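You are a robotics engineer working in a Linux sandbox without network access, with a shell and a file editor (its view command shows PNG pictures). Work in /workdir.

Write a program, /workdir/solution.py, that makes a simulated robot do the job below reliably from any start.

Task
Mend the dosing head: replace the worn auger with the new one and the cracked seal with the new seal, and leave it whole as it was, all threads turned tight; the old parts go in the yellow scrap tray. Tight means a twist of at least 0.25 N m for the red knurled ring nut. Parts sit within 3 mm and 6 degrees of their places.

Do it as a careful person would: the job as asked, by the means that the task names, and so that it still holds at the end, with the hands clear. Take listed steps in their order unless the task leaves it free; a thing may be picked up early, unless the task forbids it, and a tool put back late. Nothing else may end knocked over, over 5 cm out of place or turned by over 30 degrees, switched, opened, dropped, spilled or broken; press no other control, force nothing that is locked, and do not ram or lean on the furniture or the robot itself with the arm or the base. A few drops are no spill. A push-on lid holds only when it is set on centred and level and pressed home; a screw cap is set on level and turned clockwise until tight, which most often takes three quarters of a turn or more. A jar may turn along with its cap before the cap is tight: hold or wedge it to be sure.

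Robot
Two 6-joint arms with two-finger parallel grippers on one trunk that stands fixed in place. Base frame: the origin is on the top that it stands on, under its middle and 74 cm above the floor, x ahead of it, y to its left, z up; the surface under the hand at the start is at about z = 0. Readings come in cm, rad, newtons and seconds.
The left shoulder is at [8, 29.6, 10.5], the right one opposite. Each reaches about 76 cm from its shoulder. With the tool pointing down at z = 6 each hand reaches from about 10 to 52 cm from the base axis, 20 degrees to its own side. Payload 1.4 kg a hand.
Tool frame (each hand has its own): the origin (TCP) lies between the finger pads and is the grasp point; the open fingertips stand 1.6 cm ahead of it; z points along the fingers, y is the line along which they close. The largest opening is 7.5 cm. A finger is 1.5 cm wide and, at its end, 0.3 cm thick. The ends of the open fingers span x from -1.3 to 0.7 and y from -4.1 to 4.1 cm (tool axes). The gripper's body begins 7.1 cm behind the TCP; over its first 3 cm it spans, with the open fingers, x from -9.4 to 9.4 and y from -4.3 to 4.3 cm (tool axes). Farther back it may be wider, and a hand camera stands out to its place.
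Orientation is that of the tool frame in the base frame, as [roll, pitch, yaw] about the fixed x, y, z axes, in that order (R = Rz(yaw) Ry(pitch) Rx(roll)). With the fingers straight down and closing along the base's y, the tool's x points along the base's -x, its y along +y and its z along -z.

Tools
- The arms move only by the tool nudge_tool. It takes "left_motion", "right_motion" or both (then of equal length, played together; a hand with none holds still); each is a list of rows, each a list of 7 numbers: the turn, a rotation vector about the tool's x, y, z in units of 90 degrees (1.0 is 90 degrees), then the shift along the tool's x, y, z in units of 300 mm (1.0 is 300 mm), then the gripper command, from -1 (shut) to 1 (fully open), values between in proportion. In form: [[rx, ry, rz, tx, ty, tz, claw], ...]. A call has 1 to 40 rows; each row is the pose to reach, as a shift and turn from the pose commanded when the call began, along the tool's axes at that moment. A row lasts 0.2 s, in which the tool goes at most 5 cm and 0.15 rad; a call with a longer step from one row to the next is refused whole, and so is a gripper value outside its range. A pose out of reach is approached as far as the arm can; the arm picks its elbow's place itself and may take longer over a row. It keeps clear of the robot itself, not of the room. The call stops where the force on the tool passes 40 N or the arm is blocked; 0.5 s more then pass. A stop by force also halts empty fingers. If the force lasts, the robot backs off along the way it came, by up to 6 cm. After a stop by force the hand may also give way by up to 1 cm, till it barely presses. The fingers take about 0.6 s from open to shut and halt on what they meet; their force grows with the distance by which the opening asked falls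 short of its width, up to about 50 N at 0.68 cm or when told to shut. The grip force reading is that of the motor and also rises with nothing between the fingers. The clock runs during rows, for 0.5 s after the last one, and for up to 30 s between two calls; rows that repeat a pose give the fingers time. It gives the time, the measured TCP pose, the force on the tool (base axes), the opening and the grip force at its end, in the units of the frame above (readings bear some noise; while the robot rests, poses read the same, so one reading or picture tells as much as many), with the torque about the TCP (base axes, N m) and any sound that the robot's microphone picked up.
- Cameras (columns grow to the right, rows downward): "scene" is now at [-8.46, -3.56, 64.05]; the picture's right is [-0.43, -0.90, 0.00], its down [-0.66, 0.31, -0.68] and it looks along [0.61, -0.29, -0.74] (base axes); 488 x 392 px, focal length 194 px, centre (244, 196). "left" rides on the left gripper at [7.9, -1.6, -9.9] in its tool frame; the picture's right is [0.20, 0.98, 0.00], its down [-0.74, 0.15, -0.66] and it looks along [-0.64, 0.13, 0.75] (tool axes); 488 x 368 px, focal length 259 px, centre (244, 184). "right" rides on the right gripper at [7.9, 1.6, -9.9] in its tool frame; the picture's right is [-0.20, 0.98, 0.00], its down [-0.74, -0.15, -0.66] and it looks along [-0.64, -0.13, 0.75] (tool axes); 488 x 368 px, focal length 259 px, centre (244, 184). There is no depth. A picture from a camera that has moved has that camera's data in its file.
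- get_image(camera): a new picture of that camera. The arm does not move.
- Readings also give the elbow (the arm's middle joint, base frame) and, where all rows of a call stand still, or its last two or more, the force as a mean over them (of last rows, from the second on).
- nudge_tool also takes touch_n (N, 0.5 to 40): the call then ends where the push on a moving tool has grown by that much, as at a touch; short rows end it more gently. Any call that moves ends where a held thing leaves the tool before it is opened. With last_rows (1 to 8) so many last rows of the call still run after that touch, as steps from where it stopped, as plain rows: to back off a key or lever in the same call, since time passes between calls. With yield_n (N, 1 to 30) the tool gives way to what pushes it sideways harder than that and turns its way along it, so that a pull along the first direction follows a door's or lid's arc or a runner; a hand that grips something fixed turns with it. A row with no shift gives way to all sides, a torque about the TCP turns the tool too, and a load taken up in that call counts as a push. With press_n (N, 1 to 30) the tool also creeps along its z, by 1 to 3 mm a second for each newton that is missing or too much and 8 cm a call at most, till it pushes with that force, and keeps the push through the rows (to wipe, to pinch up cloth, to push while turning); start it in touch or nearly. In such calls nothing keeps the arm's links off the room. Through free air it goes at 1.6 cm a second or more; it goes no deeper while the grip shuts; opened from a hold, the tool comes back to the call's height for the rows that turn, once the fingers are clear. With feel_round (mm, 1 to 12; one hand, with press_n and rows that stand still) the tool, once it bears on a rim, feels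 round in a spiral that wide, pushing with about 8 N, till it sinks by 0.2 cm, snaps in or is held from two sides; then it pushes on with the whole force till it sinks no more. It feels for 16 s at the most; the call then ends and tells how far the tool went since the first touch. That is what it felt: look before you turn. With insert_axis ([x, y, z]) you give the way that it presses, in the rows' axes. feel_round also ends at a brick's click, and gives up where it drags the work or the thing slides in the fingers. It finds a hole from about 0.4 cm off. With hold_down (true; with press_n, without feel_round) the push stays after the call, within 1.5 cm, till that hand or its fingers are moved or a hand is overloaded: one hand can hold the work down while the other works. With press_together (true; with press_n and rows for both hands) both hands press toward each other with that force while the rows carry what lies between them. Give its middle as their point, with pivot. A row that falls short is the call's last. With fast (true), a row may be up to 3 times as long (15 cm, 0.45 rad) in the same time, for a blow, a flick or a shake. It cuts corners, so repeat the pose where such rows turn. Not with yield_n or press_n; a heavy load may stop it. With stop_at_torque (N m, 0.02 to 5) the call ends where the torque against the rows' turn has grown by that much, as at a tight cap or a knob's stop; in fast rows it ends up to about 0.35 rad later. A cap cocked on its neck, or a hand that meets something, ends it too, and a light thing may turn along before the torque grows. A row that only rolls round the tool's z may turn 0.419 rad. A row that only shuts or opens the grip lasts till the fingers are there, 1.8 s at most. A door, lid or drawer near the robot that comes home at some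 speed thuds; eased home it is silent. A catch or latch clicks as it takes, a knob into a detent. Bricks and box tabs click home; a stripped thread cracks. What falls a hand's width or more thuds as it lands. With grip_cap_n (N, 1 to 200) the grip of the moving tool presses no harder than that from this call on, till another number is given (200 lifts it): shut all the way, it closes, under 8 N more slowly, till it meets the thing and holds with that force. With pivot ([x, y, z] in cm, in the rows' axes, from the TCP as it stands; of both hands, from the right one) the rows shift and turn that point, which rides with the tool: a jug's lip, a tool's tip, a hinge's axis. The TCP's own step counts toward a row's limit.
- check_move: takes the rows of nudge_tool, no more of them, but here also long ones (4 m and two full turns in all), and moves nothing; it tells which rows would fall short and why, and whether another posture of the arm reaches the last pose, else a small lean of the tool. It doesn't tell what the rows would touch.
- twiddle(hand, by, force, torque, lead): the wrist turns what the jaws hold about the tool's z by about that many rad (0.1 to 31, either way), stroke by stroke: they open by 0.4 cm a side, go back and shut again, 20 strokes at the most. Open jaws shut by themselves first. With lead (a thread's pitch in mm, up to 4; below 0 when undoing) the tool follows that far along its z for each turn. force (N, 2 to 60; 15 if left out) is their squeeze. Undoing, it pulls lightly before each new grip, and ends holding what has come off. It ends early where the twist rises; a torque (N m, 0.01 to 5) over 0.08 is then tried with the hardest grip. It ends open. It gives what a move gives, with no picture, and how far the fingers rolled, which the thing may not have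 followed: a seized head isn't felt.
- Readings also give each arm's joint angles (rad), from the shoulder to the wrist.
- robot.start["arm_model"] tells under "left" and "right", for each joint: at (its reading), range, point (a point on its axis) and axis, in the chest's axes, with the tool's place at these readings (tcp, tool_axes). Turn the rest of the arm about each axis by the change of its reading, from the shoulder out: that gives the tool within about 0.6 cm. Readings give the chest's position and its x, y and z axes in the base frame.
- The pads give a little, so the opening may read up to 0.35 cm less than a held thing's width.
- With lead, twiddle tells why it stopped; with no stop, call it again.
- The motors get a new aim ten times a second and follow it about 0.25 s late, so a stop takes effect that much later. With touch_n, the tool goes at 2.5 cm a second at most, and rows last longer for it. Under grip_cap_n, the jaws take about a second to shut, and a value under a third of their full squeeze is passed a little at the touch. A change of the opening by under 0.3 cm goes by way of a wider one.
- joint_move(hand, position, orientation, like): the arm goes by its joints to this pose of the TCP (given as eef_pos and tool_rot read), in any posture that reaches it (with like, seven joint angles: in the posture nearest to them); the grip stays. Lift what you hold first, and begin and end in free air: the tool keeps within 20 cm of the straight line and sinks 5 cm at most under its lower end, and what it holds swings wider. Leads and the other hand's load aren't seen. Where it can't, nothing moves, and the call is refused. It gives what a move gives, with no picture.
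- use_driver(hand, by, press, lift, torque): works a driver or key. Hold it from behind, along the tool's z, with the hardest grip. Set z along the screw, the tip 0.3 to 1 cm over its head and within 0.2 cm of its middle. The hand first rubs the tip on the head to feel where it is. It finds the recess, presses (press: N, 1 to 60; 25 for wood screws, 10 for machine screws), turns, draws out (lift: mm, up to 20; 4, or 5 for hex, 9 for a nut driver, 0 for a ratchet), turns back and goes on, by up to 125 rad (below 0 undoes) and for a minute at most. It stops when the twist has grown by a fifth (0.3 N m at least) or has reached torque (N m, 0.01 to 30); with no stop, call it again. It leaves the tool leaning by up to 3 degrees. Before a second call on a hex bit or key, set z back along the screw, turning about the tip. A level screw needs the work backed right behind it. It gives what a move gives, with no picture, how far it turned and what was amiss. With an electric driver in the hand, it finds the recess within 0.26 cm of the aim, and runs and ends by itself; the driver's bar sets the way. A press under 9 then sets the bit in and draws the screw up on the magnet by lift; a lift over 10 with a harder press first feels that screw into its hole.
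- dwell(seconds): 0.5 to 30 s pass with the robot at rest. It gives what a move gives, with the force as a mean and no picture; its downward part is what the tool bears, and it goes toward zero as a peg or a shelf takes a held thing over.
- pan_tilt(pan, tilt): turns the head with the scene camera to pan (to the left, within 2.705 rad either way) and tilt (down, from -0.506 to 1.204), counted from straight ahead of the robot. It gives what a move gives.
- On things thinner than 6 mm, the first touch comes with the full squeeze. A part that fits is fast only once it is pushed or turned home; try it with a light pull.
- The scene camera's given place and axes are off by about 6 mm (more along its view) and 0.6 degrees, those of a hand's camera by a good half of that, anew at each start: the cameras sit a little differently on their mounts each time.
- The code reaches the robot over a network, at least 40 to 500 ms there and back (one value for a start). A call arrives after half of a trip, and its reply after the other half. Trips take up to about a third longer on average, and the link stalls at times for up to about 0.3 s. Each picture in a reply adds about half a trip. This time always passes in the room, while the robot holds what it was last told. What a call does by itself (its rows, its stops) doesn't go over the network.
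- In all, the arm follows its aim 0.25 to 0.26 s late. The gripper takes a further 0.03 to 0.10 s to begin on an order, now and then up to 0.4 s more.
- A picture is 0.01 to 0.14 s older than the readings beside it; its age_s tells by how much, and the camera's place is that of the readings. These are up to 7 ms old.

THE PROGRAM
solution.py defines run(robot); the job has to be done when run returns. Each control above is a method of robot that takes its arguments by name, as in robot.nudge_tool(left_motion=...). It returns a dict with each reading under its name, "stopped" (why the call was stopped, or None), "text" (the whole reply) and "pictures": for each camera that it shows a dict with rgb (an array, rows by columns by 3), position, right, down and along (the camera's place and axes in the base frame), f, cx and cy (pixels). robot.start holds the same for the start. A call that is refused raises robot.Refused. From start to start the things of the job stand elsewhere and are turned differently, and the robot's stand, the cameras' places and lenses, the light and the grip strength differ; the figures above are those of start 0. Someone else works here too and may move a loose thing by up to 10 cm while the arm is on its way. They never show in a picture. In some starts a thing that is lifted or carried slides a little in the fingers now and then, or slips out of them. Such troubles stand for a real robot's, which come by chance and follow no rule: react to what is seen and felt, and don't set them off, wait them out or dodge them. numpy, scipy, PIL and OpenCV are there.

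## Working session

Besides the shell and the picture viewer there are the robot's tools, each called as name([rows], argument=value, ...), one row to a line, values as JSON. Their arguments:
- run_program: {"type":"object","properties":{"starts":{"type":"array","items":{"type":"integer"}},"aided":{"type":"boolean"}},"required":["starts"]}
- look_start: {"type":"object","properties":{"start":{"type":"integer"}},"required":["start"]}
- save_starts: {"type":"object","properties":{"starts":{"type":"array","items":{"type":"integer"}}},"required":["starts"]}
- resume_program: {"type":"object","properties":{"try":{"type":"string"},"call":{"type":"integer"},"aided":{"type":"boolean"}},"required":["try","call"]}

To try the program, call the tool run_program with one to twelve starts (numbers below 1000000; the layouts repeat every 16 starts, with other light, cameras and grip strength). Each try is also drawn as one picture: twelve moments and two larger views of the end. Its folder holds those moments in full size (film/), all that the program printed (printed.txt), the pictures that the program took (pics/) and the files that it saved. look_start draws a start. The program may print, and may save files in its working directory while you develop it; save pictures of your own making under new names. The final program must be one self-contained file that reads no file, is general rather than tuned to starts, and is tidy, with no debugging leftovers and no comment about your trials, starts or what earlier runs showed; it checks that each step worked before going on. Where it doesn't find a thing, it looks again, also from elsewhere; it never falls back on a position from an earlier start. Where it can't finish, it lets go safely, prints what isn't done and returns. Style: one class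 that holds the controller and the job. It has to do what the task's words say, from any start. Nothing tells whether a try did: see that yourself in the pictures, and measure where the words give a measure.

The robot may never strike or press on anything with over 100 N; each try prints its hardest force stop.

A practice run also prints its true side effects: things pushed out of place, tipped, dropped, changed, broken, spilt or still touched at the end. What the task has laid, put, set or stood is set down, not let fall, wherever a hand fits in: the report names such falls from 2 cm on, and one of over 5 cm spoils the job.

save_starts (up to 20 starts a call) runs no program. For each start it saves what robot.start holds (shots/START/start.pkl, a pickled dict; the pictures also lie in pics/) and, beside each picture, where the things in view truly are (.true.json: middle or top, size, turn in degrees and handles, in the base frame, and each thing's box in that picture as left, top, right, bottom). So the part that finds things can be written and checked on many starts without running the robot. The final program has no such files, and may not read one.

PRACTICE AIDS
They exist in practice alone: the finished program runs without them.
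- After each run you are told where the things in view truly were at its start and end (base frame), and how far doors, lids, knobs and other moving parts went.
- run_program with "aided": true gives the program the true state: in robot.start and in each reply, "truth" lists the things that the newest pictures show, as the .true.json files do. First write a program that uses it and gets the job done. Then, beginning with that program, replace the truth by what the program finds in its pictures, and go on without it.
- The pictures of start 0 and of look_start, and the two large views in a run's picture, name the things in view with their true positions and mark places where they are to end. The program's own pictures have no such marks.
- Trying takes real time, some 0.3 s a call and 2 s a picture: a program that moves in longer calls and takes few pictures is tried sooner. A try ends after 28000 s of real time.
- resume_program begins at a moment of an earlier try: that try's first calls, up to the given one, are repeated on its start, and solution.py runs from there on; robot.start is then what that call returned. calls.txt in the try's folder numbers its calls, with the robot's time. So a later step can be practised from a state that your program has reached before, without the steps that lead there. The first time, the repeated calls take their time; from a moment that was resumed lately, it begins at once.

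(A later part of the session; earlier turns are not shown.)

```bash
cd /workdir; wc -l src/*.py; cat src/g_job.py
```

```text
  112 src/a_base.py
   54 src/a_parts.py
  191 src/b_pic.py
  243 src/c_arm.py
  141 src/d_see.py
  174 src/e_find.py
  315 src/f_handle.py
  193 src/g_job.py
 1423 total

    # ------------------------------------------------------------ the nut and the tube

    def beside_nut(self):
        heading = self.heading(self.head[:3, 3])
        return hand(self.head[:3, 3] - 7.5 * toward(heading) + Z * 11.5, heading)

    def nut_rise(self):
        """Look from beside the nut how far it stands above its height when tight."""
        view = self.look()
        head, mask = self.fit_plate(view), view.masks["reddish"] & view.open
        seen = fit(view, [([NUT + Z * NUT_FOOT], mask, ~mask & view.open)], head,
                   freedoms((0.02, 0.02, 0.6), 0.002), (12, 6, 3, 2, 2))
        return (seen.pose - head)[2, 3] if seen.points > 20 else np.inf

    def straddle(self):
        """Bring the open fingers round the nut, from beside it and past the tube."""
        heading = self.heading(self.head[:3, 3])
        self.line(hand(self.head[:3, 3] + Z * 11.5, heading))
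        head = self.sight_plate(self.look())
        grasp = hand(put(head, Z * (NUT_FOOT + 3.6)), heading)
        self.descend(grasp)
        self.settle(grasp)
        self.play([self.joints])

    def grip_nut(self, force):
        self.grip(0, force)
        if abs(self.gap - NUT_WIDTH) > 0.4:
            self.grip(FULL_GAP)
            raise Setback("the fingers did not get hold of the ring nut")

    def leave_nut(self):
        self.roll(self.offset())
        self.rise(11.5 - self.pose[2, 3])
        self.line(self.beside_nut())

    def unscrew(self):
        self.grip(FULL_GAP)
        self.travel(self.beside_nut())
        self.straddle()
        while self.strokes:
            self.roll(self.offset() + STROKE / 2)
            self.grip_nut(30)
            turned = self.roll(-STROKE)
            self.strokes -= 1
            self.grip(FULL_GAP)
            if not turned:
                raise Setback("the ring nut did not turn freely")
        self.leave_nut()

    def tighten(self):
        """Turn the nut on in small steps with the hardest grip. Returns whether it bears the twist for tight."""
        self.grip(FULL_GAP)
        self.roll(self.offset())
        self.grip_nut(200)
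        for _ in range(20):
            self.roll(0.02)
            if self.reply["right_torque"][2] > TIGHT:
                return True
        return False

    def screw_down(self):
        """Run the nut down with a light grip that may slip, tighten it, and look whether it is down."""
        self.straddle()
        for _ in range(14):
            self.roll(self.offset() - STROKE / 2)
            self.grip_nut(10)
            self.strokes = min(self.strokes + 1, STROKES)
            tight = not self.roll(STROKE, 0.16, stop_at_torque=0.15) and self.tighten()
            self.grip(FULL_GAP)
            if tight:
                break
        self.leave_nut()
        if not tight or self.nut_rise() > 0.25:
            raise Setback("the ring nut did not come down tight")

    def pick_tube(self, tube):
        """Take the tube, with the nut hanging from its flange."""
        mounted = self.on_head(tube)
        if mounted:
            tube.pose = self.seated(tube)
            if self.strokes:
                self.unscrew()
        self.grip(tube.width + 2.4)
        if not mounted:
            self.locate(tube)
        place, drop = tube.pose[:3, 3], (NUT_HANG - NUT_RISE) * mounted
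        self.close_on(tube, hand(place + Z * (drop + 5.9), self.heading(place), 30 * DEG), 4)
        tube.in_hand = tube.in_hand @ frame(Z * (drop - NUT_HANG))
        self.strokes = 2 * mounted      # in case the nut still catches
        self.draw_off(9.8 if mounted else 5.5)
        self.strokes = 0
        self.posts["head"] = self.head[:3, 3], 2.4, AUGER_FOOT + AUGER_LENGTH
        self.check_hold(self.look())

    def park_tube(self, tube):
        """Stand the tube where it is not in the way of the hand at the head."""
        behind = self.head[:3, 3] - 10 * toward(self.heading(self.head[:3, 3]))
        spot = min(self.free_spots(15), key=lambda spot: norm(spot - behind) < 13)
        goal = self.upright_at(spot)
        self.travel(moved(goal, Z * 2))
        self.line(moved(goal, Z * (1 - NUT_HANG)), 0.6)
        self.touch_down(moved(goal, -Z * NUT_HANG), 1.5)
        self.let_go(5)
        tube.pose = frame(spot)
        self.posts[tube.name] = spot, 3.0, TUBE_LENGTH

    def mount_tube(self, tube):
        """Lower the held tube over the auger till it stands on the brass ring, and screw the nut down."""
        goal = self.upright_at(put(self.head, Z * (TUBE_FOOT - NUT_HANG)))
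        above = moved(goal, Z * (AUGER_FOOT + AUGER_LENGTH + 0.4 - TUBE_FOOT))
        self.travel(moved(above, Z * NUT_HANG))
        self.descend(above)
        self.settle(above, put(tube.in_hand, Z * NUT_HANG))
        self.line(moved(goal, -0.5 * Z), 0.4, free=False, touch_n=9)
        if (self.pose - goal)[2, 3] > 0.9:
            self.line(above, 1.2)
            self.park_tube(tube)
            raise Setback("the tube would not go down over the auger")
        self.posts["head"] = self.head[:3, 3], 3.2, TUBE_FOOT + TUBE_LENGTH
        self.let_go(4)
        self.grip(FULL_GAP)
        self.travel(self.beside_nut())
        if self.nut_rise() > NUT_RISE + 0.4:
            raise Setback("the ring nut does not sit on its thread")
        self.screw_down()

    # ------------------------------------------------------------ the job

    def survey(self):
        self.find_head()
        self.calibrate()
        for part in (self.tube, self.worn, self.brass, self.cracked):
            part.pose = self.seated(part)

    def carry(self, part, pick, place):
        """Pick a part, unless it is in the fingers already, and place it."""
        if self.held is not part:
            pick(part)
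        place(part)

    def discard(self, part, pick):
        """Carry an old part to the scrap tray, unless a try before has left it there."""
        if self.held is part or self.on_head(part) or not self.in_tray(part, self.locate(part)):
            self.carry(part, pick, self.scrap)

    def withdraw(self):
        """Put down what is still in the fingers, and take the hand away."""
        part = self.held
        if part is self.tube:
            self.park_tube(part)
        elif part is not None:
            (self.lay_auger if part.marks is AUGER else self.park_ring)(part)
        self.stand_off()

    def attempt(self, name, step, *details):
        """Try a step till it works; after a setback the hand first gets into free air."""
        for self.setbacks in range(TRIES):
            try:
                if self.setbacks:
                    if self.held is None:
                        self.grip(self.gap + 1.4)
                    self.rise(3)
                step(*details)
                return True
            except (Setback, self.robot.Refused) as trouble:
                print(f"Trying to {name}: {trouble}")
        return False

    def steps(self):
        return [
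            ("find the dosing head", self.survey),
            ("take off the ring nut and the tube", self.carry, self.tube, self.pick_tube, self.park_tube),
            ("scrap the worn auger", self.discard, self.worn, self.pick_auger),
            ("take off the brass ring", self.carry, self.brass, self.pick_ring, self.park_ring),
            ("scrap the cracked seal", self.discard, self.cracked, self.pick_ring),
            ("fit the new seal", self.carry, self.seal, self.pick_ring, self.mount_ring),
            ("put the brass ring back", self.carry, self.brass, self.pick_ring, self.mount_ring),
            ("fit the new auger", self.carry, self.auger, self.pick_auger, self.seat_auger),
            ("put the tube back and turn the ring nut tight", self.carry, self.tube, self.pick_tube, self.mount_tube),
        ]

    def mend(self):
        steps = self.steps()
        while steps and self.attempt(*steps[0]):
            del steps[0]
        if not self.attempt("take the hand clear", self.withdraw):
            steps.append(["take the hand clear"])
        print("Not done: " + "; ".join(step[0] for step in steps) if steps else "The dosing head is mended.")


def run(robot):
    Mender(robot).mend()
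```

```bash
cd /workdir; ls runs | tail -12; cat runs/037_start44/dev.txt | cut -c1-220
```

```text
033_start38
033_start39
034_start33
035_start33
036_start40
036_start41
036_start42
036_start49
037_start26
037_start44
037_start45
037_start48
15 25s head <33.68 -20.61 0.00|z 0.00 0.00 1.00|x@-45>
15 25s SAVED 1
19 35s sight_plate -> <33.55 -20.69 0.21|z 0.00 0.00 1.00|x@-45>
67 116s grip <33.59 -20.63 12.81|z 0.47 0.16 -0.87|x@-161> F [1.29 0.17 1.4 ] T [-0.05, 0.01, 0.03] gap 2.68
69 119s let go tube <33.49 -20.67 13.26|z 0.47 0.16 -0.87|x@-161> F [ 1.7  1.7 -0.3] T [0.03, 0.05, 0.03] gap 2.64
71 122s SETBACK Setback the tube would not come off ['pick_tube', 'draw_off']
77 131s sight_plate -> <33.52 -20.66 0.20|z 0.00 0.00 1.00|x@-45>
91 154s roll -1.91 of -3.70 z 8.12 T [0.07, 0.15, -0.04] 3.56 stopped in row 7 (right hand): the held thing left the tool; the commanded pose is now the
92 156s SETBACK Setback the ring nut did not turn freely ['pick_tube', 'unscrew']
105 177s grip <32.33 -20.24 12.48|z 0.44 -0.07 -0.89|x@171> F [-1.26 -1.45 -0.52] T [0.07, -0.01, 0.03] gap 2.68
107 181s let go tube <32.09 -19.82 12.61|z 0.39 -0.16 -0.91|x@157> F [1.7 1.3 1.7] T [0.03, 0.07, -0.04] gap 2.61
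110 185s SETBACK Setback the tube would not come off ['pick_tube', 'draw_off']
121 203s grip <33.69 -20.65 11.04|z 0.47 0.16 -0.87|x@-161> F [-0.39  0.07  2.94] T [0.01, 0.08, -0.03] gap 2.61
123 206s let go tube <33.54 -20.71 11.67|z 0.46 0.16 -0.87|x@-161> F [ 2.2  1.7 -1.8] T [0.0, 0.01, -0.05] gap 2.61
125 209s SETBACK Setback the tube would not come off ['pick_tube', 'draw_off']
132 218s grip <33.67 -20.70 12.89|z 0.47 0.16 -0.87|x@-161> F [1.23 0.64 1.67] T [-0.05, 0.08, -0.04] gap 2.61
134 222s let go tube <33.59 -20.82 13.37|z 0.47 0.15 -0.87|x@-161> F [ 2.1  1.7 -0.9] T [0.02, 0.07, 0.01] gap 2.61
136 224s SETBACK Setback the tube would not come off ['pick_tube', 'draw_off']
137 228s SAVED 3
```

```bash
cd /workdir; cat src/a_base.py src/a_parts.py src/c_arm.py
```

```text
"""Mend the dosing head with the right arm.

Lengths are in cm and angles in rad. A pose is a 4 x 4 matrix. A part's own z runs along its
axis, from its foot upward; the head's own frame lies on the table, under its spigot.
"""
import itertools
from types import SimpleNamespace

import cv2
import numpy as np
from scipy.optimize import least_squares
from scipy.spatial.transform import Rotation

X, Y, Z = np.eye(3)
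DEG = np.pi / 180

# The arm
JOINTS = [0, 1, 3, 4, 5, 6]                             # those of the seven readings that move
PLAY = np.array([8, 13, 16, 16, 14, 12]) * 1e-3         # lag of each joint from its friction
STIFFNESS = np.array([80, 80, 80, 10, 10, 10.0])        # N m / rad
FULL_GAP = 7.5
TIP = 1.6                                               # the fingertips, ahead of the TCP
# A finger's cross-sections: far edge, near edge, thickness and place along the tool's z
FINGER = [(-0.5, 0.75, 0.3, 1.6), (-1.4, 0.8, 0.4, 0.5), (-3, 0.9, 0.7, -1.3),
          (-4.5, 1.0, 1.05, -2.6), (-6, 1.1, 1.4, -4), (-9.4, 1.3, 2.2, -5.3)]

# A grid on the table, counted from the arm's base
CELL = 0.25
CELLS = np.dstack(np.meshgrid(np.arange(-10, 66, CELL), np.arange(-30, 45, CELL), 0.0))


# ---------------------------------------------------------------- geometry

def frame(place=(0, 0, 0), turn=(0, 0, 0)):
    pose = np.eye(4)
    pose[:3, :3] = cv2.Rodrigues(np.array(turn, float))[0]
    pose[:3, 3] = place
    return pose


def inverse(pose):
    return np.linalg.inv(pose)


def put(pose, points):
    return np.asarray(points) @ pose[:3, :3].T + pose[:3, 3]


def moved(pose, shift=(0, 0, 0), turn=(0, 0, 0)):
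    """The pose shifted, and turned about its own origin, both in base axes."""
    return frame(pose[:3, 3] + shift, turn) @ frame(-pose[:3, 3]) @ pose


def between(start, end):
    """The shift and turn that moved() needs to get from start to end."""
    turn = Rotation.from_matrix(end[:3, :3] @ start[:3, :3].T).as_rotvec()
    return np.r_[end[:3, 3] - start[:3, 3], turn]


def hand(place, heading, lean=0.0):
    """A tool pose, fingers down and leaning toward the heading, the camera on the other side."""
    return frame(place, heading * Z) @ frame(turn=(np.pi - lean) * Y)


def norm(vector, axis=-1):
    return np.linalg.norm(vector, axis=axis)


def bearing(vector):
    return np.arctan2(vector[1], vector[0])


def toward(angle):
    return np.array([np.cos(angle), np.sin(angle), 0.0])


def wrapped(angle, period=2 * np.pi):
    return (angle + period / 2) % period - period / 2


def lattice(*values):
    return np.array(list(itertools.product(*values)), float)


def box(half_x, half_y, foot, top):
    return lattice((-half_x, half_x), (-half_y, half_y), (foot, top))


def lathe(*profile, sides=48):
    """The corners of a turned body, from (radius, height) pairs."""
    round_ = toward_all(np.arange(sides) * 2 * np.pi / sides)
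    return np.vstack([radius * round_ + height * Z for radius, height in profile])


def toward_all(angles):
    return np.c_[np.cos(angles), np.sin(angles), 0 * angles]


def finger(side, gap):
    return np.array([(x, side * (gap / 2 + out), z) for far, near, thick, z in FINGER
                     for x in np.linspace(far, near, 3) for out in (0, thick)])


def hand_points(gap):
    """Points on the fingers, the gripper's body and the camera, in the tool frame."""
    body = [(x, y, -7.1) for x in (-3.5, 0, 3.5) for y in (-5, -2.5, 0, 2.5, 5)]
    camera = box(2, 2.2, -11.5, -9) + [8.3, 1.6, 0]
    return np.vstack([finger(-1, gap), finger(1, gap), body, camera])


# ---------------------------------------------------------------- the things

PLATE = box(7.5, 6.0, 0.1, 0.7)
# What is fixed on the table, in the head's frame: from and to along x and y, and height
FIXED = [(-7.5, 7.5, -6, 6, 0.8), (-4.4, 4.4, -3.9, 3.9, 3.4), (-1.5, 1.5, 0, 9.7, 4.0)]
NECK_TOP, RING_HEIGHT, SOCKET_TOP = 5.2, 0.8, 7.3
NUT_FOOT, NUT_HEIGHT, NUT_WIDTH = 4.4, 3.4, 5.65
NUT_RISE, NUT_HANG = 0.6, 2.4   # how far the nut rises when undone, and hangs below the tube
NUT = lathe((2.84, 0.12), (2.84, NUT_HEIGHT - 0.15))
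RING = lathe((2.0, 0), (2.1, 0.1), (2.1, RING_HEIGHT - 0.1), (2.0, RING_HEIGHT))
TUBE_FOOT, TUBE_LENGTH = 6.8, 7.2
TUBE = lathe((1.35, 0), (1.35, TUBE_LENGTH))
AUGER_FOOT, AUGER_LENGTH = 5.7, 7.6
AUGER = lathe((0.5, 0), (0.95, 1.6), (0.95, 6.8), (0.2, AUGER_LENGTH), sides=12)
AUGER_RADIUS, AUGER_GRIP = 0.95, 4.6
# Places just within and just beyond the auger's outline, along its axis and across it
AUGER_CORE = np.vstack([lattice(np.linspace(0.15, 7.0, 18), (-0.22, 0.22)),
                        lattice((1.8, 2.0, 2.2), (-0.6, 0.6)), lattice((0.15, 7.4), (-0.05, 0.05))])
AUGER_RIM = np.vstack([lattice((0, 0.3, 0.6, 0.9), (-0.65, 0.65)),
                       lattice(np.linspace(1.5, 7.2, 9), (-1.2, 1.2)),
                       lattice((-0.15, 7.75), (-0.2, 0, 0.2))])
AUGER_FLIGHTS = lattice(np.arange(2.2, 7, 0.3), (-0.5, 0, 0.5))
TRAY_FLOOR = 0.4
STROKE, STROKES = 3.7, 6        # how far the wrist turns the nut at a time, and how often to undo it
TIGHT = 0.55                    # N m: well over the 0.25 asked for, as the wrist's friction adds to it
TRIES = 8                       # for each step of the job

# Where a part is tried on the spigot, from its middle, and through which degrees the auger is turned there
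RING_STEPS = -0.15 * np.sqrt(np.arange(10))[:, None] * toward_all(2.4 * np.arange(10))
AUGER_STEPS = np.outer((0, 0.3, -0.3), X)
AUGER_SWEEP = np.r_[-45:45:6, 48:-49:-6]

# Views of the head for calibration: heading from the arm's own, lean, distance and height
SURVEY = [(0, 8, 8, 16), (-50, 8, 8, 15), (-30, 38, 7, 11.5), (0, 15, 7.5, 12),
          (35, 38, 7, 11.5), (50, 8, 8, 15), (85, 12, 8, 13.5)]
# Places to look for a lost part: reach and heading from the arm's base, and the hand's turn
SEARCH = [(30, -10, 0), (46, -10, 0), (46, 20, 40), (28, 25, -40), (26, -35, 0), (26, 60, 0),
          (42, 45, -30), (44, -30, 0), (52, 5, -20), (20, 10, 0)]


class Setback(Exception):
    """Something did not go as it should; the step may be tried again."""


def new_part(name, colour, marks, hull, width, seat):
    """A loose part, with the corners of what bears its colour and of its whole body.

    width is the fingers' opening on it, and seat the height of its foot on the head. pose is
    where it was last seen; in_hand is its pose in the tool frame while it is held.
    """
    return SimpleNamespace(name=name, colour=colour, marks=marks, hull=hull, width=width, seat=seat,
                           pose=None, in_hand=None)


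def middle_of(part, pose):
    return put(pose, Z * part.marks[:, 2].max() / 2)

class Mender:
    """The right arm's controller, its sight and the job."""

    def __init__(self, robot):
        self.robot = robot
        model = robot.start["arm_model"]["right"]
        chest = np.array(robot.start["chest position"])
        self.model_joints = np.array(model["at"])[JOINTS]
        self.ranges = np.array(model["range"])[JOINTS]
        self.pivots = np.array(model["point"])[JOINTS] + chest
        self.axes = np.array(model["axis"])[JOINTS]
        self.axes /= norm(self.axes)[:, None]
        self.model_tool = frame(np.array(model["tcp"]) + chest,
                                Rotation.from_matrix(np.transpose(model["tool_axes"])).as_rotvec())
        self.base = self.pivots[0] * [1, 1, 0]
        self.zero = np.zeros(6)         # true joint angles less their readings
        self.lead = np.zeros(6)         # commanded joint angles less the true ones
        self.claw = 1.0
        self.note(robot.start)
        self.given_mount = inverse(self.pose) @ camera_pose(robot.start["pictures"]["right"])
        self.mount = self.given_mount   # the hand camera in the tool frame
        self.table_tint = {}
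        self.views = []
        self.head = None
        self.held = None                # the part in the fingers
        self.strokes = STROKES          # how many more it takes to undo the nut
        self.setbacks = 0               # in the present step
        self.posts = {}                 # upright things to keep clear of: place, radius, height
        self.tube = new_part("tube", "reddish", NUT, np.vstack([NUT, TUBE + Z * NUT_HANG]), 2.65, NUT_FOOT + NUT_RISE)
        self.worn = new_part("worn auger", "rust", AUGER, AUGER, 1.8, AUGER_FOOT)
        self.auger = new_part("new auger", "steel", AUGER, AUGER, 1.8, AUGER_FOOT)
        self.brass = new_part("brass ring", "yellow", RING, RING, 4.04, NECK_TOP + RING_HEIGHT)
        self.cracked = new_part("cracked seal", "tan", RING, RING, 4.04, NECK_TOP)
        self.seal = new_part("new seal", "blue", RING, RING, 4.04, NECK_TOP)

    # ------------------------------------------------------------ kinematics

    def chain(self, joints):
        """The tool's pose, and a point and the direction of each joint's axis."""
        pose, pivots, axes = np.eye(4), [], []
        for pivot, axis, angle in zip(self.pivots, self.axes, joints - self.model_joints):
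            pivots.append(put(pose, pivot))
            axes.append(pose[:3, :3] @ axis)
            link = frame(turn=axis * angle)
            link[:3, 3] = pivot - link[:3, :3] @ pivot
            pose = pose @ link
        return pose @ self.model_tool, np.array(pivots), np.array(axes)

    def forward(self, joints):
        return self.chain(joints)[0]

    def jacobian(self, joints, point=(0, 0, 0)):
        pose, pivots, axes = self.chain(joints)
        return pose, np.vstack([np.cross(axes, put(pose, point) - pivots).T, axes.T])

    def solve(self, pose, joints):
        """The joint angles for a pose that lie nearest to those given, or None."""
        weights = np.array([1, 1, 1, 20, 20, 20])
        for _ in range(40):
            reached, slope = self.jacobian(joints)
            miss, slope = between(reached, pose) * weights, slope * weights[:, None]
            if norm(miss) < 2e-3:
                return joints
            step = np.linalg.solve(slope.T @ slope + 0.5 * np.eye(6), slope.T @ miss)
            joints = joints + step * min(1, 0.4 / abs(step).max())
        return None

    def posture(self, pose, margin=0.05):
        """The joint angles for a pose, or None if the arm cannot take it."""
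        seed = np.array([self.heading(pose[:3, 3]), 0.1, 1.8, 1.1, np.pi / 2, 0])
        joints = self.solve(pose, seed)
        if joints is None:
            return None
        camera = (self.forward(joints - self.zero) @ self.mount)[:3, 3]
        if norm((camera - self.base)[:2]) < 9.5 + 10 * margin:
            return None
        joints[5] = wrapped(joints[5])
        low, high = self.ranges.T + self.zero
        # Near its full stretch the arm strays from the poses that it is given.
        low[2], high[3] = 0.42, min(high[3], 1.02 + 0.47 * joints[2])
        return joints if ((joints > low + margin) & (joints < high - margin)).all() else None

    def heading(self, place):
        return bearing(place - self.base)

    def offset(self, point=(0, 0, 0)):
        """How far the hand is turned to the left from the arm's heading toward a point of the tool."""
        return wrapped(bearing(self.pose[:3, 1]) - np.pi / 2 - self.heading(put(self.pose, point)))

    # ------------------------------------------------------------ motion

    def note(self, reply):
        self.reply = reply
        self.gap = reply["right_finger_gap"]
        self.force = np.array(reply.get("right_mean force", reply["right_wrist_force"]))
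        turn = Rotation.from_euler("xyz", reply["right_tool_rot"]).as_rotvec()
        self.note_pose(frame(reply["right_eef_pos"], turn))

    def note_pose(self, read):
        rough = np.array(self.reply["right_joint angles"])[JOINTS]
        fine = self.solve(read, rough)
        self.joints = (rough if fine is None else fine) + self.zero
        self.pose = self.forward(self.joints)

    def play(self, aims, **options):
        """Command these joint angles in turn. Returns False if the arm was stopped."""
        last, steps = self.joints + self.lead, []
        low, high = self.ranges.T + self.zero
        for aim in np.clip(aims, low + 0.01, high - 0.01):
            speeds = [self.jacobian(joints)[1] @ (aim - last) for joints in np.linspace(last, aim, 3)]
            count = int((norm(np.reshape(speeds, (3, 2, 3))) / [4.5, 0.135]).max()) + 1
            steps.extend(np.linspace(last, aim, count + 1)[1:])
            last = aim
        for first in range(0, len(steps), 40):
            origin, rows = inverse(self.forward(self.joints + self.lead - self.zero)), []
            for aim in steps[first:first + 40]:
                row = between(np.eye(4), origin @ self.forward(aim - self.zero))
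                rows.append([*(row[3:] / (np.pi / 2)), *(row[:3] / 30), self.claw])
            self.note(self.robot.nudge_tool(right_motion=rows, **options))
            self.lead = np.zeros(6) if self.reply["stopped"] else aim - self.joints
            self.check_fingers()
            if self.reply["stopped"]:
                return False
        return True

    def track(self, way, free=True, push=None, **options):
        """Go through these joint angles, each joint led by its friction lag.

        free says that nothing is touched, so that what the arm falls short by is not a push.
        push is a force (N) and a point of the tool: the joints are wound up by as much more as
        it takes to bear on that point with that force.
        """
        lead, run, last, aims = np.clip(self.lead, -PLAY, PLAY), np.zeros(6), self.joints, []
        for index, joints in enumerate(way):
            step, last = joints - last, joints
            run = np.where(run * step > 0, run + step, step)
            lead = np.where(abs(run) > 0.002, PLAY * np.sign(run), lead)
            aims.append(joints + lead)
            if push is not None:
                torque = self.jacobian(joints, push[1])[1][:3].T @ push[0] / 100
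                aims[-1] += torque / STIFFNESS * min(1, (index + 1) / 3)
        done = self.play(aims + aims[-1:], **options)
        if done and free and abs(self.lead).max() < 0.07:
            self.lead = np.where(abs(run) > 0.02, PLAY * np.sign(run), np.clip(self.lead, -PLAY, PLAY))
        return done

    @staticmethod
    def paces(change, step):
        """The shares of a move at which its rows lie; a brisk one is eased to its end."""
        rows = max(norm(change[:3]) / step, norm(change[3:]) / 0.09, 0.01)
        if rows < 0.7 or step < 1:
            return np.linspace(0, 1, int(rows) + 2)[1:]
        return np.r_[np.linspace(0, rows - 0.6, int(rows - 0.6) + 2)[1:], rows - 0.15, rows] / rows

    def through(self, poses, within=1.8, **options):
        way = [self.joints]
        for pose in poses:
            way.append(self.solve(pose, way[-1]))
            if way[-1] is None:
                raise Setback("a pose is out of reach")
        return self.track(way[1:], **options) and norm((self.pose - poses[-1])[:3, 3]) < within

    def line(self, goal, step=2.5, **options):
        """Move the tool straight to the goal, by step (cm) a row."""
        change = between(self.pose, goal)
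        return self.through([moved(self.pose, *np.split(change * share, 2))
                             for share in self.paces(change, step)], **options)

    def settle(self, goal, point=(0, 0, 0), within=(0.15, 0.15, 0.3), tries=3):
        """Run up to the goal with every joint, as for a descent, till a point of the tool is over its own."""
        joints = self.solve(goal, self.joints)
        sense = np.where(self.solve(moved(goal, -Z), joints) > joints - 0.002, 1, -1)
        for _ in range(tries):
            if norm((put(self.pose, point) - put(goal, point)) / within) < 1:
                return
            self.track([joints - sense * back for back in (0.024, 0.024, 0.018, 0.012, 0.006, 0)])

    def roll(self, angle, step=0.39, **options):
        """Turn the tool about its own z. Returns False if it was stopped."""
        angles = np.r_[np.linspace(0, angle, int(abs(angle) / step) + 2)[1:], angle]
        rows = [[0, 0, turn / (np.pi / 2), 0, 0, 0, self.claw] for turn in angles]
        start = self.forward(self.joints + self.lead - self.zero)
        self.note(self.robot.nudge_tool(right_motion=rows, **options))
        aim = self.solve(start @ frame(turn=angle * Z), self.joints - self.zero)
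        stopped = self.reply["stopped"] or aim is None
        self.lead = np.zeros(6) if stopped else aim + self.zero - self.joints
        return not stopped

    def grip(self, gap, force=200):
        """Set the fingers to this opening; 0 shuts them on what lies between, with that force."""
        if (abs(self.lead) > PLAY + 0.004).any():
            self.play([self.joints + np.clip(self.lead, -PLAY, PLAY)])
        self.claw = float(np.clip(2 * gap / FULL_GAP - 1, -1, 1))
        for _ in range(3):
            self.play([self.joints + self.lead] * 2, grip_cap_n=force)
            if gap > 0 or self.reply["right_finger_force"] > min(force, 50) / 2:
                return

    def raised(self, pose, height, margin=0.05):
        """A posture with the TCP over the pose at that height, leaning outward as needed."""
        across = np.cross(toward(self.heading(pose[:3, 3])), Z)
        for lean in np.arange(0, 61, 5) * DEG:
            joints = self.posture(moved(pose, Z * max(0, height - pose[2, 3]), across * lean), margin)
            if joints is not None:
                return joints
        return None

    def crossing(self, start, end):
        change = between(self.forward(start), self.forward(end))
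        change[3:] = Z * max(norm(change[3:]), 0.7 * abs(end - start).max())
        return [start + (end - start) * share for share in self.paces(change, 3.0)]

    def travel(self, goal):
        """Go to a pose in free air: up, across no higher than is safe, and down."""
        end = self.posture(goal, 0.03)
        if end is None:
            raise Setback("a pose is out of reach")
        points = hand_points(self.gap)
        if self.held:
            points = np.vstack([points, put(self.held.in_hand, self.held.hull)])
        for height in np.arange(min(self.pose[2, 3], goal[2, 3]), 30, 1.5):
            ends = [self.raised(self.pose, height, 0), self.raised(goal, height, 0.02)]
            if ends[0] is None or ends[1] is None:
                continue
            across = self.crossing(*ends)
            swept = np.vstack([put(self.forward(joints), points) for joints in ends + across])
            if self.is_clear(swept):
                way = self.crossing(self.joints, ends[0]) + across + self.crossing(ends[1], end)
                way = [b for a, b in zip([self.joints] + way, way) if abs(b - a).max() > 1e-3]
                if not self.track(way + [end]):
                    raise Setback(f"the arm was stopped on its way: {self.reply['stopped']}")
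                return
        raise Setback("there is no clear way for the hand")

    def stand_off(self, heading=-30 * DEG):
        """Take the hand up and aside, out of the scene camera's way."""
        self.travel(hand(self.base + 24 * toward(heading) + Z * 22, heading, 20 * DEG))

    def is_clear(self, points, floor=4.5, margin=1.3):
        return points[:, 2].min() > floor and not any(
            ((norm(points[:, :2] - place[:2]) < radius + margin) & (points[:, 2] < height + margin)).any()
            for place, radius, height in self.posts.values())
```

```bash
cd /workdir; cat src/f_handle.py; cat dev/drv.py
```

```text
    # ------------------------------------------------------------ picking and placing

    def must(self, done, what):
        if not done:
            raise Setback(f"{what} ({self.reply['stopped'] or 'the hand fell short'})")

    def rise(self, height, step=1.5):
        goal = self.raised(self.pose, self.pose[2, 3] + height, 0)
        return goal is not None and self.line(self.forward(goal), step)

    def way_down(self, goal):
        return [moved(goal, Z * up) for up in (2, 1.2, 0.7, 0.35, 0.15)
                if goal[2, 3] + up < self.pose[2, 3]] + [goal]

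    def descend(self, goal):
        self.must(self.through(self.way_down(goal), 1.0), "the hand met something on its way down")

    def touch_down(self, goal, slack):
        """Go down, at the end step by step, till the hand bears on something within slack of the goal."""
        self.through(self.way_down(moved(goal, Z * 0.3)), free=False)
        aim, level = 0.3, (self.pose - goal)[2, 3]
        while level - aim < 0.45 and level > -1.2 and not self.reply["stopped"]:
            aim = min(aim, level) - 0.3
            self.through([moved(goal, Z * (aim + up)) for up in (0.15, 0)], free=False)
            level = (self.pose - goal)[2, 3]
        self.must(level < slack and not self.reply["stopped"], "the hand met something on its way down")

    def lowest(self, pose, gap):
        return min(put(pose, finger(side, gap))[:, 2].min() for side in (-1, 1))

    def close_on(self, part, grasp, above=3.0, touch=False):
        """Come down to the grasp, aimed anew by a last look, and take hold of the part.

        With touch the fingertips go down to what the part lies on, which tells how it is held.
        """
        self.travel(moved(grasp, Z * above))
        seen = self.sight(self.look(), part, part.pose, (0.4, 0.4, 0.3))
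        if seen is None or norm(middle_of(part, seen) - middle_of(part, part.pose)) > 1.5:
            raise Setback(f"the {part.name} is no longer where it was")
        grasp, part.pose = moved(grasp, middle_of(part, seen) - middle_of(part, part.pose)), seen
        if touch:
            self.settle(moved(grasp, Z * (above - 1)), Z * TIP, (0.25, 0.25, 0.6))
            self.touch_down(grasp, 0.6)
            seen = moved(seen, Z * (self.lowest(self.pose, self.gap) - put(seen, part.hull)[:, 2].min()))
        else:
            self.descend(grasp)
            self.settle(grasp, within=(0.3, 0.3, 0.15))
        hold = inverse(self.pose) @ seen
        self.grip(0)
        if abs(self.gap - part.width) > 0.2:
            raise Setback(f"the fingers did not get hold of the {part.name}")
        # The fingers draw the part into their middle plane.
        hold = moved(hold, turn=np.cross(hold[:3, 2], hold[:3, 2] * [1, 0, 1]))
        part.in_hand, self.held = moved(hold, -Y * hold[1, 3]), part
        self.posts.pop(part.name, None)

    def lift(self):
        self.must(self.rise(3), f"the {self.held.name} could not be lifted")
        self.check_hold(self.look())

    def check_fingers(self):
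        """If the part has left the fingers, note where it may have fallen."""
        part = self.held
        if part is None or (self.gap > 0.3 and self.reply["right_finger_force"] > 5):
            return
        self.held, part.pose = None, self.pose @ part.in_hand
        place = middle_of(part, part.pose) * [1, 1, 0]
        place += Z * self.fixed_height(place)
        if self.on_head(part):
            part.pose = self.seated(part)
        else:
            part.pose = lying(place + Z * AUGER_RADIUS, 0) if part.marks is AUGER else frame(place)
        raise Setback(f"the {part.name} has slipped out of the fingers")

    def draw_off(self, height):
        """Pull the held part straight up off the head; if it sticks, leave it there."""
        start = self.pose
        if not (self.line(moved(start, Z * 2), 0.4, within=1.3) and self.line(moved(start, Z * height), 1.2)):
            name = self.held.name
            self.line(start, 0.6)
            self.let_go()
            raise Setback(f"the {name} would not come off")

    def check_hold(self, view):
        """Note how the part sits in the fingers now. Returns whether the picture shows it there."""
        part = self.held
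        start = self.pose @ part.in_hand
        if part.marks is AUGER:
            axes = np.c_[np.cross(self.pose[:3, 1], start[:3, 2]), self.pose[:3, 1], start[:3, 2]]
            score, pose = fit_auger(view, part.colour, start, freedoms((0.08, 0.08, 0.4), 0.02, axes)[:, :4])
            seen = score > 0.35
        else:
            mask = view.masks[part.colour]
            best = fit(view, [([part.marks], mask, ~mask & view.open)], start,
                       freedoms((0.5, 0.03, 0.01), 0.003, self.pose[:3, :3]), (14, 8, 4, 2, 2))
            seen, pose = best.points > 20, best.pose
        if seen:
            part.in_hand = inverse(self.pose) @ pose
        return seen

    def upright_at(self, place, offset=0.0):
        """The tool pose that stands the held part upright at a place."""
        tool = inverse(self.held.in_hand)
        return frame(place, (self.heading(place) + offset - bearing(tool[:3, 1]) + np.pi / 2) * Z) @ tool

    def let_go(self, rise=3.0):
        part, self.held = self.held, None
        part.pose = self.pose @ part.in_hand
        self.grip(part.width + 1.4)
        self.rise(rise)

    def set_down(self, goal, above=3.0):
        self.travel(moved(goal, Z * above))
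        self.touch_down(goal, 2.5)
        self.let_go()

    def foot(self):
        return put(self.pose, self.held.in_hand[:3, 3])

    def bear(self, poses, force=2.5):
        """Go through these poses while bearing down on the held part's foot."""
        self.must(self.through(poses, 3.0, free=False, push=(-force * Z, self.held.in_hand[:3, 3])),
                  f"the {self.held.name} met something")

    def stir(self, middle, radius, offset, force):
        """Bear on the held part's foot and take it once round a small circle, turning the hand to that offset."""
        turns = np.linspace(self.offset(self.held.in_hand[:3, 3]), offset, 9)
        steps = np.vstack([radius * toward_all(np.arange(8) * np.pi / 4), np.zeros(3)])
        self.bear([self.upright_at(middle + step, turn) for step, turn in zip(steps, turns)], force)

    def land(self, place, offset):
        """Set the held part's foot on a place, from just over it."""
        if self.foot()[2] < place[2] + 0.2:
            self.line(self.upright_at(place + Z * 0.9, offset), 0.6)
        self.settle(self.upright_at(place + Z * 0.4, offset), self.held.in_hand[:3, 3], (0.1, 0.1, 0.25))
        self.through([self.upright_at(place + Z * up, offset) for up in (0.25, 0.1, -0.05, -0.15)], free=False)

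    def seek(self, hole, steps, radius, sweep):
        """Try the held part's foot at these steps from a hole, till it sinks in. Returns whether it did.

        The steps are counted along the hand's heading and across it. At each, the foot is stirred
        within that radius while the hand sweeps through these offsets; where the foot gives, it is
        rocked there with more force.
        """
        for place in put(frame(hole, (self.heading(hole) + sweep[0]) * Z), steps):
            self.land(place, sweep[0])
            for before, after in zip(sweep, sweep[1:]):
                level = self.foot()[2]
                self.stir(np.r_[(0.4 * place + 0.6 * self.foot())[:2], level - 0.1], radius, after, 2.5)
                while self.foot()[2] < min(level - 0.1, hole[2]):
                    level = self.foot()[2]
                    if level < hole[2] - 0.55:
                        return True
                    self.stir(self.foot() - Z * 0.1, 0.08, before, 5)
                    before, after = after, before
                if self.foot()[2] < hole[2] - 0.55:
                    return True
        self.rise(2)
        return False

    def push_home(self, height):
        """Slide the held part down till its foot bears at that height, and let it go."""
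        for force in (3, 6, 9):
            foot, offset = self.foot(), self.offset(self.held.in_hand[:3, 3])
            levels = np.r_[np.arange(foot[2] - 0.2, height, -0.2), [height] * 3]
            self.bear([self.upright_at(np.r_[foot[:2], level], offset + 0.02 * (-1) ** index)
                       for index, level in enumerate(levels)], force)
            if self.foot()[2] < height + 0.25:
                break
        if self.foot()[2] > height + 0.6:
            self.line(moved(self.pose, Z * 2.5), 0.5)
            return False
        self.let_go()
        return True

    def in_tray(self, part, view):
        """Whether a picture shows the part near its pose, with the tray's yellow all round it."""
        pose = self.sight(view, part, part.pose)
        return pose is not None and share_round(view, silhouette(view, [part.marks], pose), view.masks["yellow"], 5) > 0.6

    def scrap(self, part):
        """Lay the held part in the scrap tray: the auger at its far end, the seal at its near end."""
        middle, length = self.find_tray()
        along = toward(length) * np.sign(toward(length) @ (middle - self.base))
        spot = middle + along * (3.5 if part.marks is AUGER else -2.2)
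        across = self.heading(spot) + wrapped(length + np.pi / 2 - self.heading(spot), np.pi)
        for heading, lean in lattice((across, self.heading(spot)), (-20, -10) if part.marks is AUGER else [0]):
            goal = hand(spot, heading, lean * DEG)
            hull = put(goal @ part.in_hand, part.hull)
            lowest = min(hull[:, 2].min(), self.lowest(goal, 0))
            shift = spot - (hull.min(0) + hull.max(0)) / 2
            goal = moved(goal, [*shift[:2], spot[2] - lowest])
            if self.posture(goal) is not None and self.posture(moved(goal, Z * 5)) is not None:
                break
        self.travel(moved(goal, Z * 5))
        view = self.look()
        round_it = project(view, spot + 3 * toward_all(np.arange(36) * 10 * DEG))[None]
        if sample(view.masks["table"], round_it).sum() > 2:
            raise Setback("the scrap tray is no longer where it was")
        self.touch_down(goal, 2.5)
        self.let_go(5)
        if not self.in_tray(part, self.look()):
            raise Setback(f"the {part.name} is not in the scrap tray")

    # ------------------------------------------------------------ the rings

    def pick_ring(self, ring):
        self.grip(ring.width + 1.6)
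        self.locate(ring)
        place, choices, mounted = ring.pose[:3, 3], [], self.on_head(ring)
        for offset, lean in lattice(range(-90, 91, 15), (0, 10, 20, 30)):
            pose = hand(place, self.heading(place) + offset * DEG, lean * DEG) @ frame([-0.15, 0, -1.25])
            pose = moved(pose, Z * (place[2] + 0.25 * mounted - self.lowest(pose, 0)))
            choices.append((abs(offset) / 100 + lean / 8, self.gap, [pose]))
        self.close_on(ring, self.roomiest(choices)[1], 2.5, touch=not mounted)
        self.lift()

    def park_ring(self, ring):
        spot = self.free_spots(11)[0]
        self.set_down(self.upright_at(spot))
        self.posts[ring.name] = spot, 2.5, RING_HEIGHT

    def mount_ring(self, ring):
        """Set the held ring on the spigot, and look whether it sits there."""
        if ring.in_hand[2, 2] > -np.cos(14 * DEG):
            self.park_ring(ring)
            self.pick_ring(ring)
        self.travel(self.upright_at(self.head[:3, 3] + Z * (SOCKET_TOP + 2.5)))
        view = self.look()
        if self.check_hold(view):
            head = self.sight_plate(view)
            hole = put(head, Z * SOCKET_TOP)
            self.descend(self.upright_at(hole + Z * 0.4))
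            if self.seek(hole, RING_STEPS, 0.08, (0, 0)) and self.push_home(head[2, 3] + ring.seat):
                seat = moved(head, Z * ring.seat)
                seen = self.sight(self.look(), ring, seat, (0.3, 0.3, 0.2), 0.005)
                if seen is None or norm((seen - seat)[:3, 3]) > 0.6:
                    raise Setback(f"the {ring.name} is not seated")
                ring.pose = self.seated(ring)
                return
        self.park_ring(ring)
        raise Setback(f"the {ring.name} would not go over the spigot")

    # ------------------------------------------------------------ the augers

    def auger_grip(self, pose, along=AUGER_GRIP, lean=-30, turn=0, tilt=0):
        """A grip on a lying auger, with the fingertips on the ground; by default one to stand it up."""
        place = put(pose, Z * along)
        tool = hand(place, bearing(pose[:3, 2]) + turn * DEG) @ frame(turn=tilt * DEG * X)
        tool = tool @ frame(turn=-lean * DEG * Y)
        depth = self.lowest(tool, 3.2) - (place[2] - AUGER_RADIUS)
        return tool @ frame(Z * depth / -tool[2, 2])

    def pick_auger(self, auger):
        if self.on_head(auger) and (self.setbacks % 2 == 0 or self.stands(auger)):
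            return self.pull_auger(auger)
        self.grip(4.2)
        self.locate(auger)
        choices = [((4.2 - gap) / 2, gap, [self.auger_grip(auger.pose)]) for gap in (4.2, 3.7, 3.2)]
        for along, lean, turn, tilt in lattice((2.1, 3, 3.9, 4.8, 5.7), range(-30, 41, 10), (0, 180),
                                               (-16, -8, 0, 8, 16)):
            cost = 1.5 + abs(along - 3.6) / 4 + abs(lean) / 50 + abs(tilt) / 5
            choices.append((cost, 3.2, [self.auger_grip(auger.pose, along, lean, turn, tilt)]))
        gap, grasp = self.roomiest(choices)
        self.grip(gap)
        self.close_on(auger, grasp, 3.2, touch=True)
        self.lift()

    def lay_auger(self, auger):
        """Lay the held auger where there is room for a grip that can stand it up."""
        tool, choices = inverse(auger.in_hand), []
        for rank, spot in enumerate(self.free_spots(12)[:60]):
            for offset in range(-120, 121, 30):
                pose = lying(spot + Z * AUGER_RADIUS, self.heading(spot) + offset * DEG)
                choices.append((rank / 60, 4.2, [pose @ tool, self.auger_grip(pose)]))
        self.set_down(self.roomiest(choices)[1])

    def pull_auger(self, auger):
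        """Draw the auger out of its socket."""
        self.grip(4.5)
        auger.pose = self.seated(auger)
        place = auger.pose[:3, 3]
        grasp = hand(place + Z * 6.1, self.heading(place), 50 * DEG)
        self.travel(moved(grasp, Z * 4))
        self.descend(grasp)
        self.settle(grasp, within=(0.25, 0.25, 0.5))
        self.grip(0)
        if abs(self.gap - auger.width) > 0.25:
            raise Setback(f"the fingers did not get hold of the {auger.name}")
        auger.in_hand, self.held = inverse(self.pose) @ auger.pose, auger
        self.draw_off(3)
        self.posts["head"] = place, 2.4, SOCKET_TOP

    def seat_auger(self, auger):
        """Stand the held auger in the square socket."""
        if abs(auger.in_hand[2, 2] + 0.5) > 0.1 or auger.in_hand[0, 3] < 3.2:
            self.lay_auger(auger)
            self.pick_auger(auger)
        hole, sweep = put(self.head, Z * SOCKET_TOP), AUGER_SWEEP * DEG * (-1) ** self.setbacks
        self.travel(self.upright_at(hole + Z * 3, sweep[0]))
        self.descend(self.upright_at(hole + Z * 0.6, sweep[0]))
        head = self.sight_stack(self.look())
        if not (self.seek(put(head, Z * SOCKET_TOP), AUGER_STEPS, 0.25, sweep)
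                and self.push_home(head[2, 3] + auger.seat)):
            self.lay_auger(auger)
            raise Setback(f"the {auger.name} would not go into the socket")
        self.posts["head"] = self.head[:3, 3], 2.4, AUGER_FOOT + AUGER_LENGTH
        if not self.stands(auger):
            raise Setback(f"the {auger.name} does not stand in the socket")

    def stands(self, auger):
        """Look whether the auger stands on the head."""
        view = self.look_at(self.head[:3, 3] + Z * 11.5)
        return fit_auger(view, auger.colour, self.seated(auger), freedoms((0.2, 0.2, 0.4))[:, :3])[0] > 0.12
import sys, traceback
from dv import *
import job
class D(Dev):
    TRACE=('sight_plate','sight_stack','roomiest','nut_rise','stands','in_tray')
    PEEK=False
    def grip(s,gap,force=200):
        super().grip(gap,force)
        if gap==0 and force==200: s.where('grip')
    def roll(s,angle,*a,**k):
        o=s.offset(); r=super().roll(angle,*a,**k)
        if abs(angle)==0.02: s.say('fine %.3f'%(o-s.offset()),s.reply['right_torque'])
        if not r: s.say('roll %.2f of %.2f'%(o-s.offset(),angle),'z %.2f'%s.pose[2,3],'T',s.reply['right_torque'],s.gap,(s.reply['stopped'] or '')[:90])
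        return r
    def bear(s,poses,*a):
        super().bear(poses,*a); h=s.head[:3,3]
        s.say('bear',*a,s.foot()-h,'off %.0f'%(s.offset(s.held.in_hand[:3,3])/DEG),'F',s.force)
    def land(s,*a):
        super().land(*a); s.say('land',s.foot()-s.head[:3,3])
        if s.PEEK: s.look(); s.true(s.held.name[:6])
    def check_hold(s,v):
        a=s.held.in_hand; r=super().check_hold(v); s.say('hold',r,fmt(a),'->',fmt(s.held.in_hand)); return r
    def touch_down(s,goal,slack):
        n=s.robot.n
        try: super().touch_down(goal,slack)
        finally: s.say('touch',s.robot.n-n,(s.pose-goal)[:3,3],'F',s.force,'T',s.reply['right_torque'])
    def let_go(s,*a):
        s.where('let go',s.held.name); super().let_go(*a)
    def relink(m):
        for p in (m.worn,m.auger): p.marks=p.hull=AUGER
        return m
    def attempt(s,name,step,*details):
        def f(*d):
            try: step(*d)
            except Exception as e:
                s.say('SETBACK',type(e).__name__,e,[f.name for f in traceback.extract_tb(sys.exc_info()[2])][2:]); raise
        r=super().attempt(name,f,*details); s.stage=getattr(s,'stage',0)+1
        if s.stage==1: s.say('head',fmt(s.head))
        if r: s.save(str(s.stage))
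        return r
    def steps(s): return super().steps()[s.first:s.last]
    def go(s,first=0,last=99,tries=5):
        job.TRIES=tries; s.first,s.last,s.stage=first,last,first
        try: s.mend()
        except Exception:
            t=traceback.format_exc(); s.say(t[-900:]); print(t[-300:]); s.look()
```

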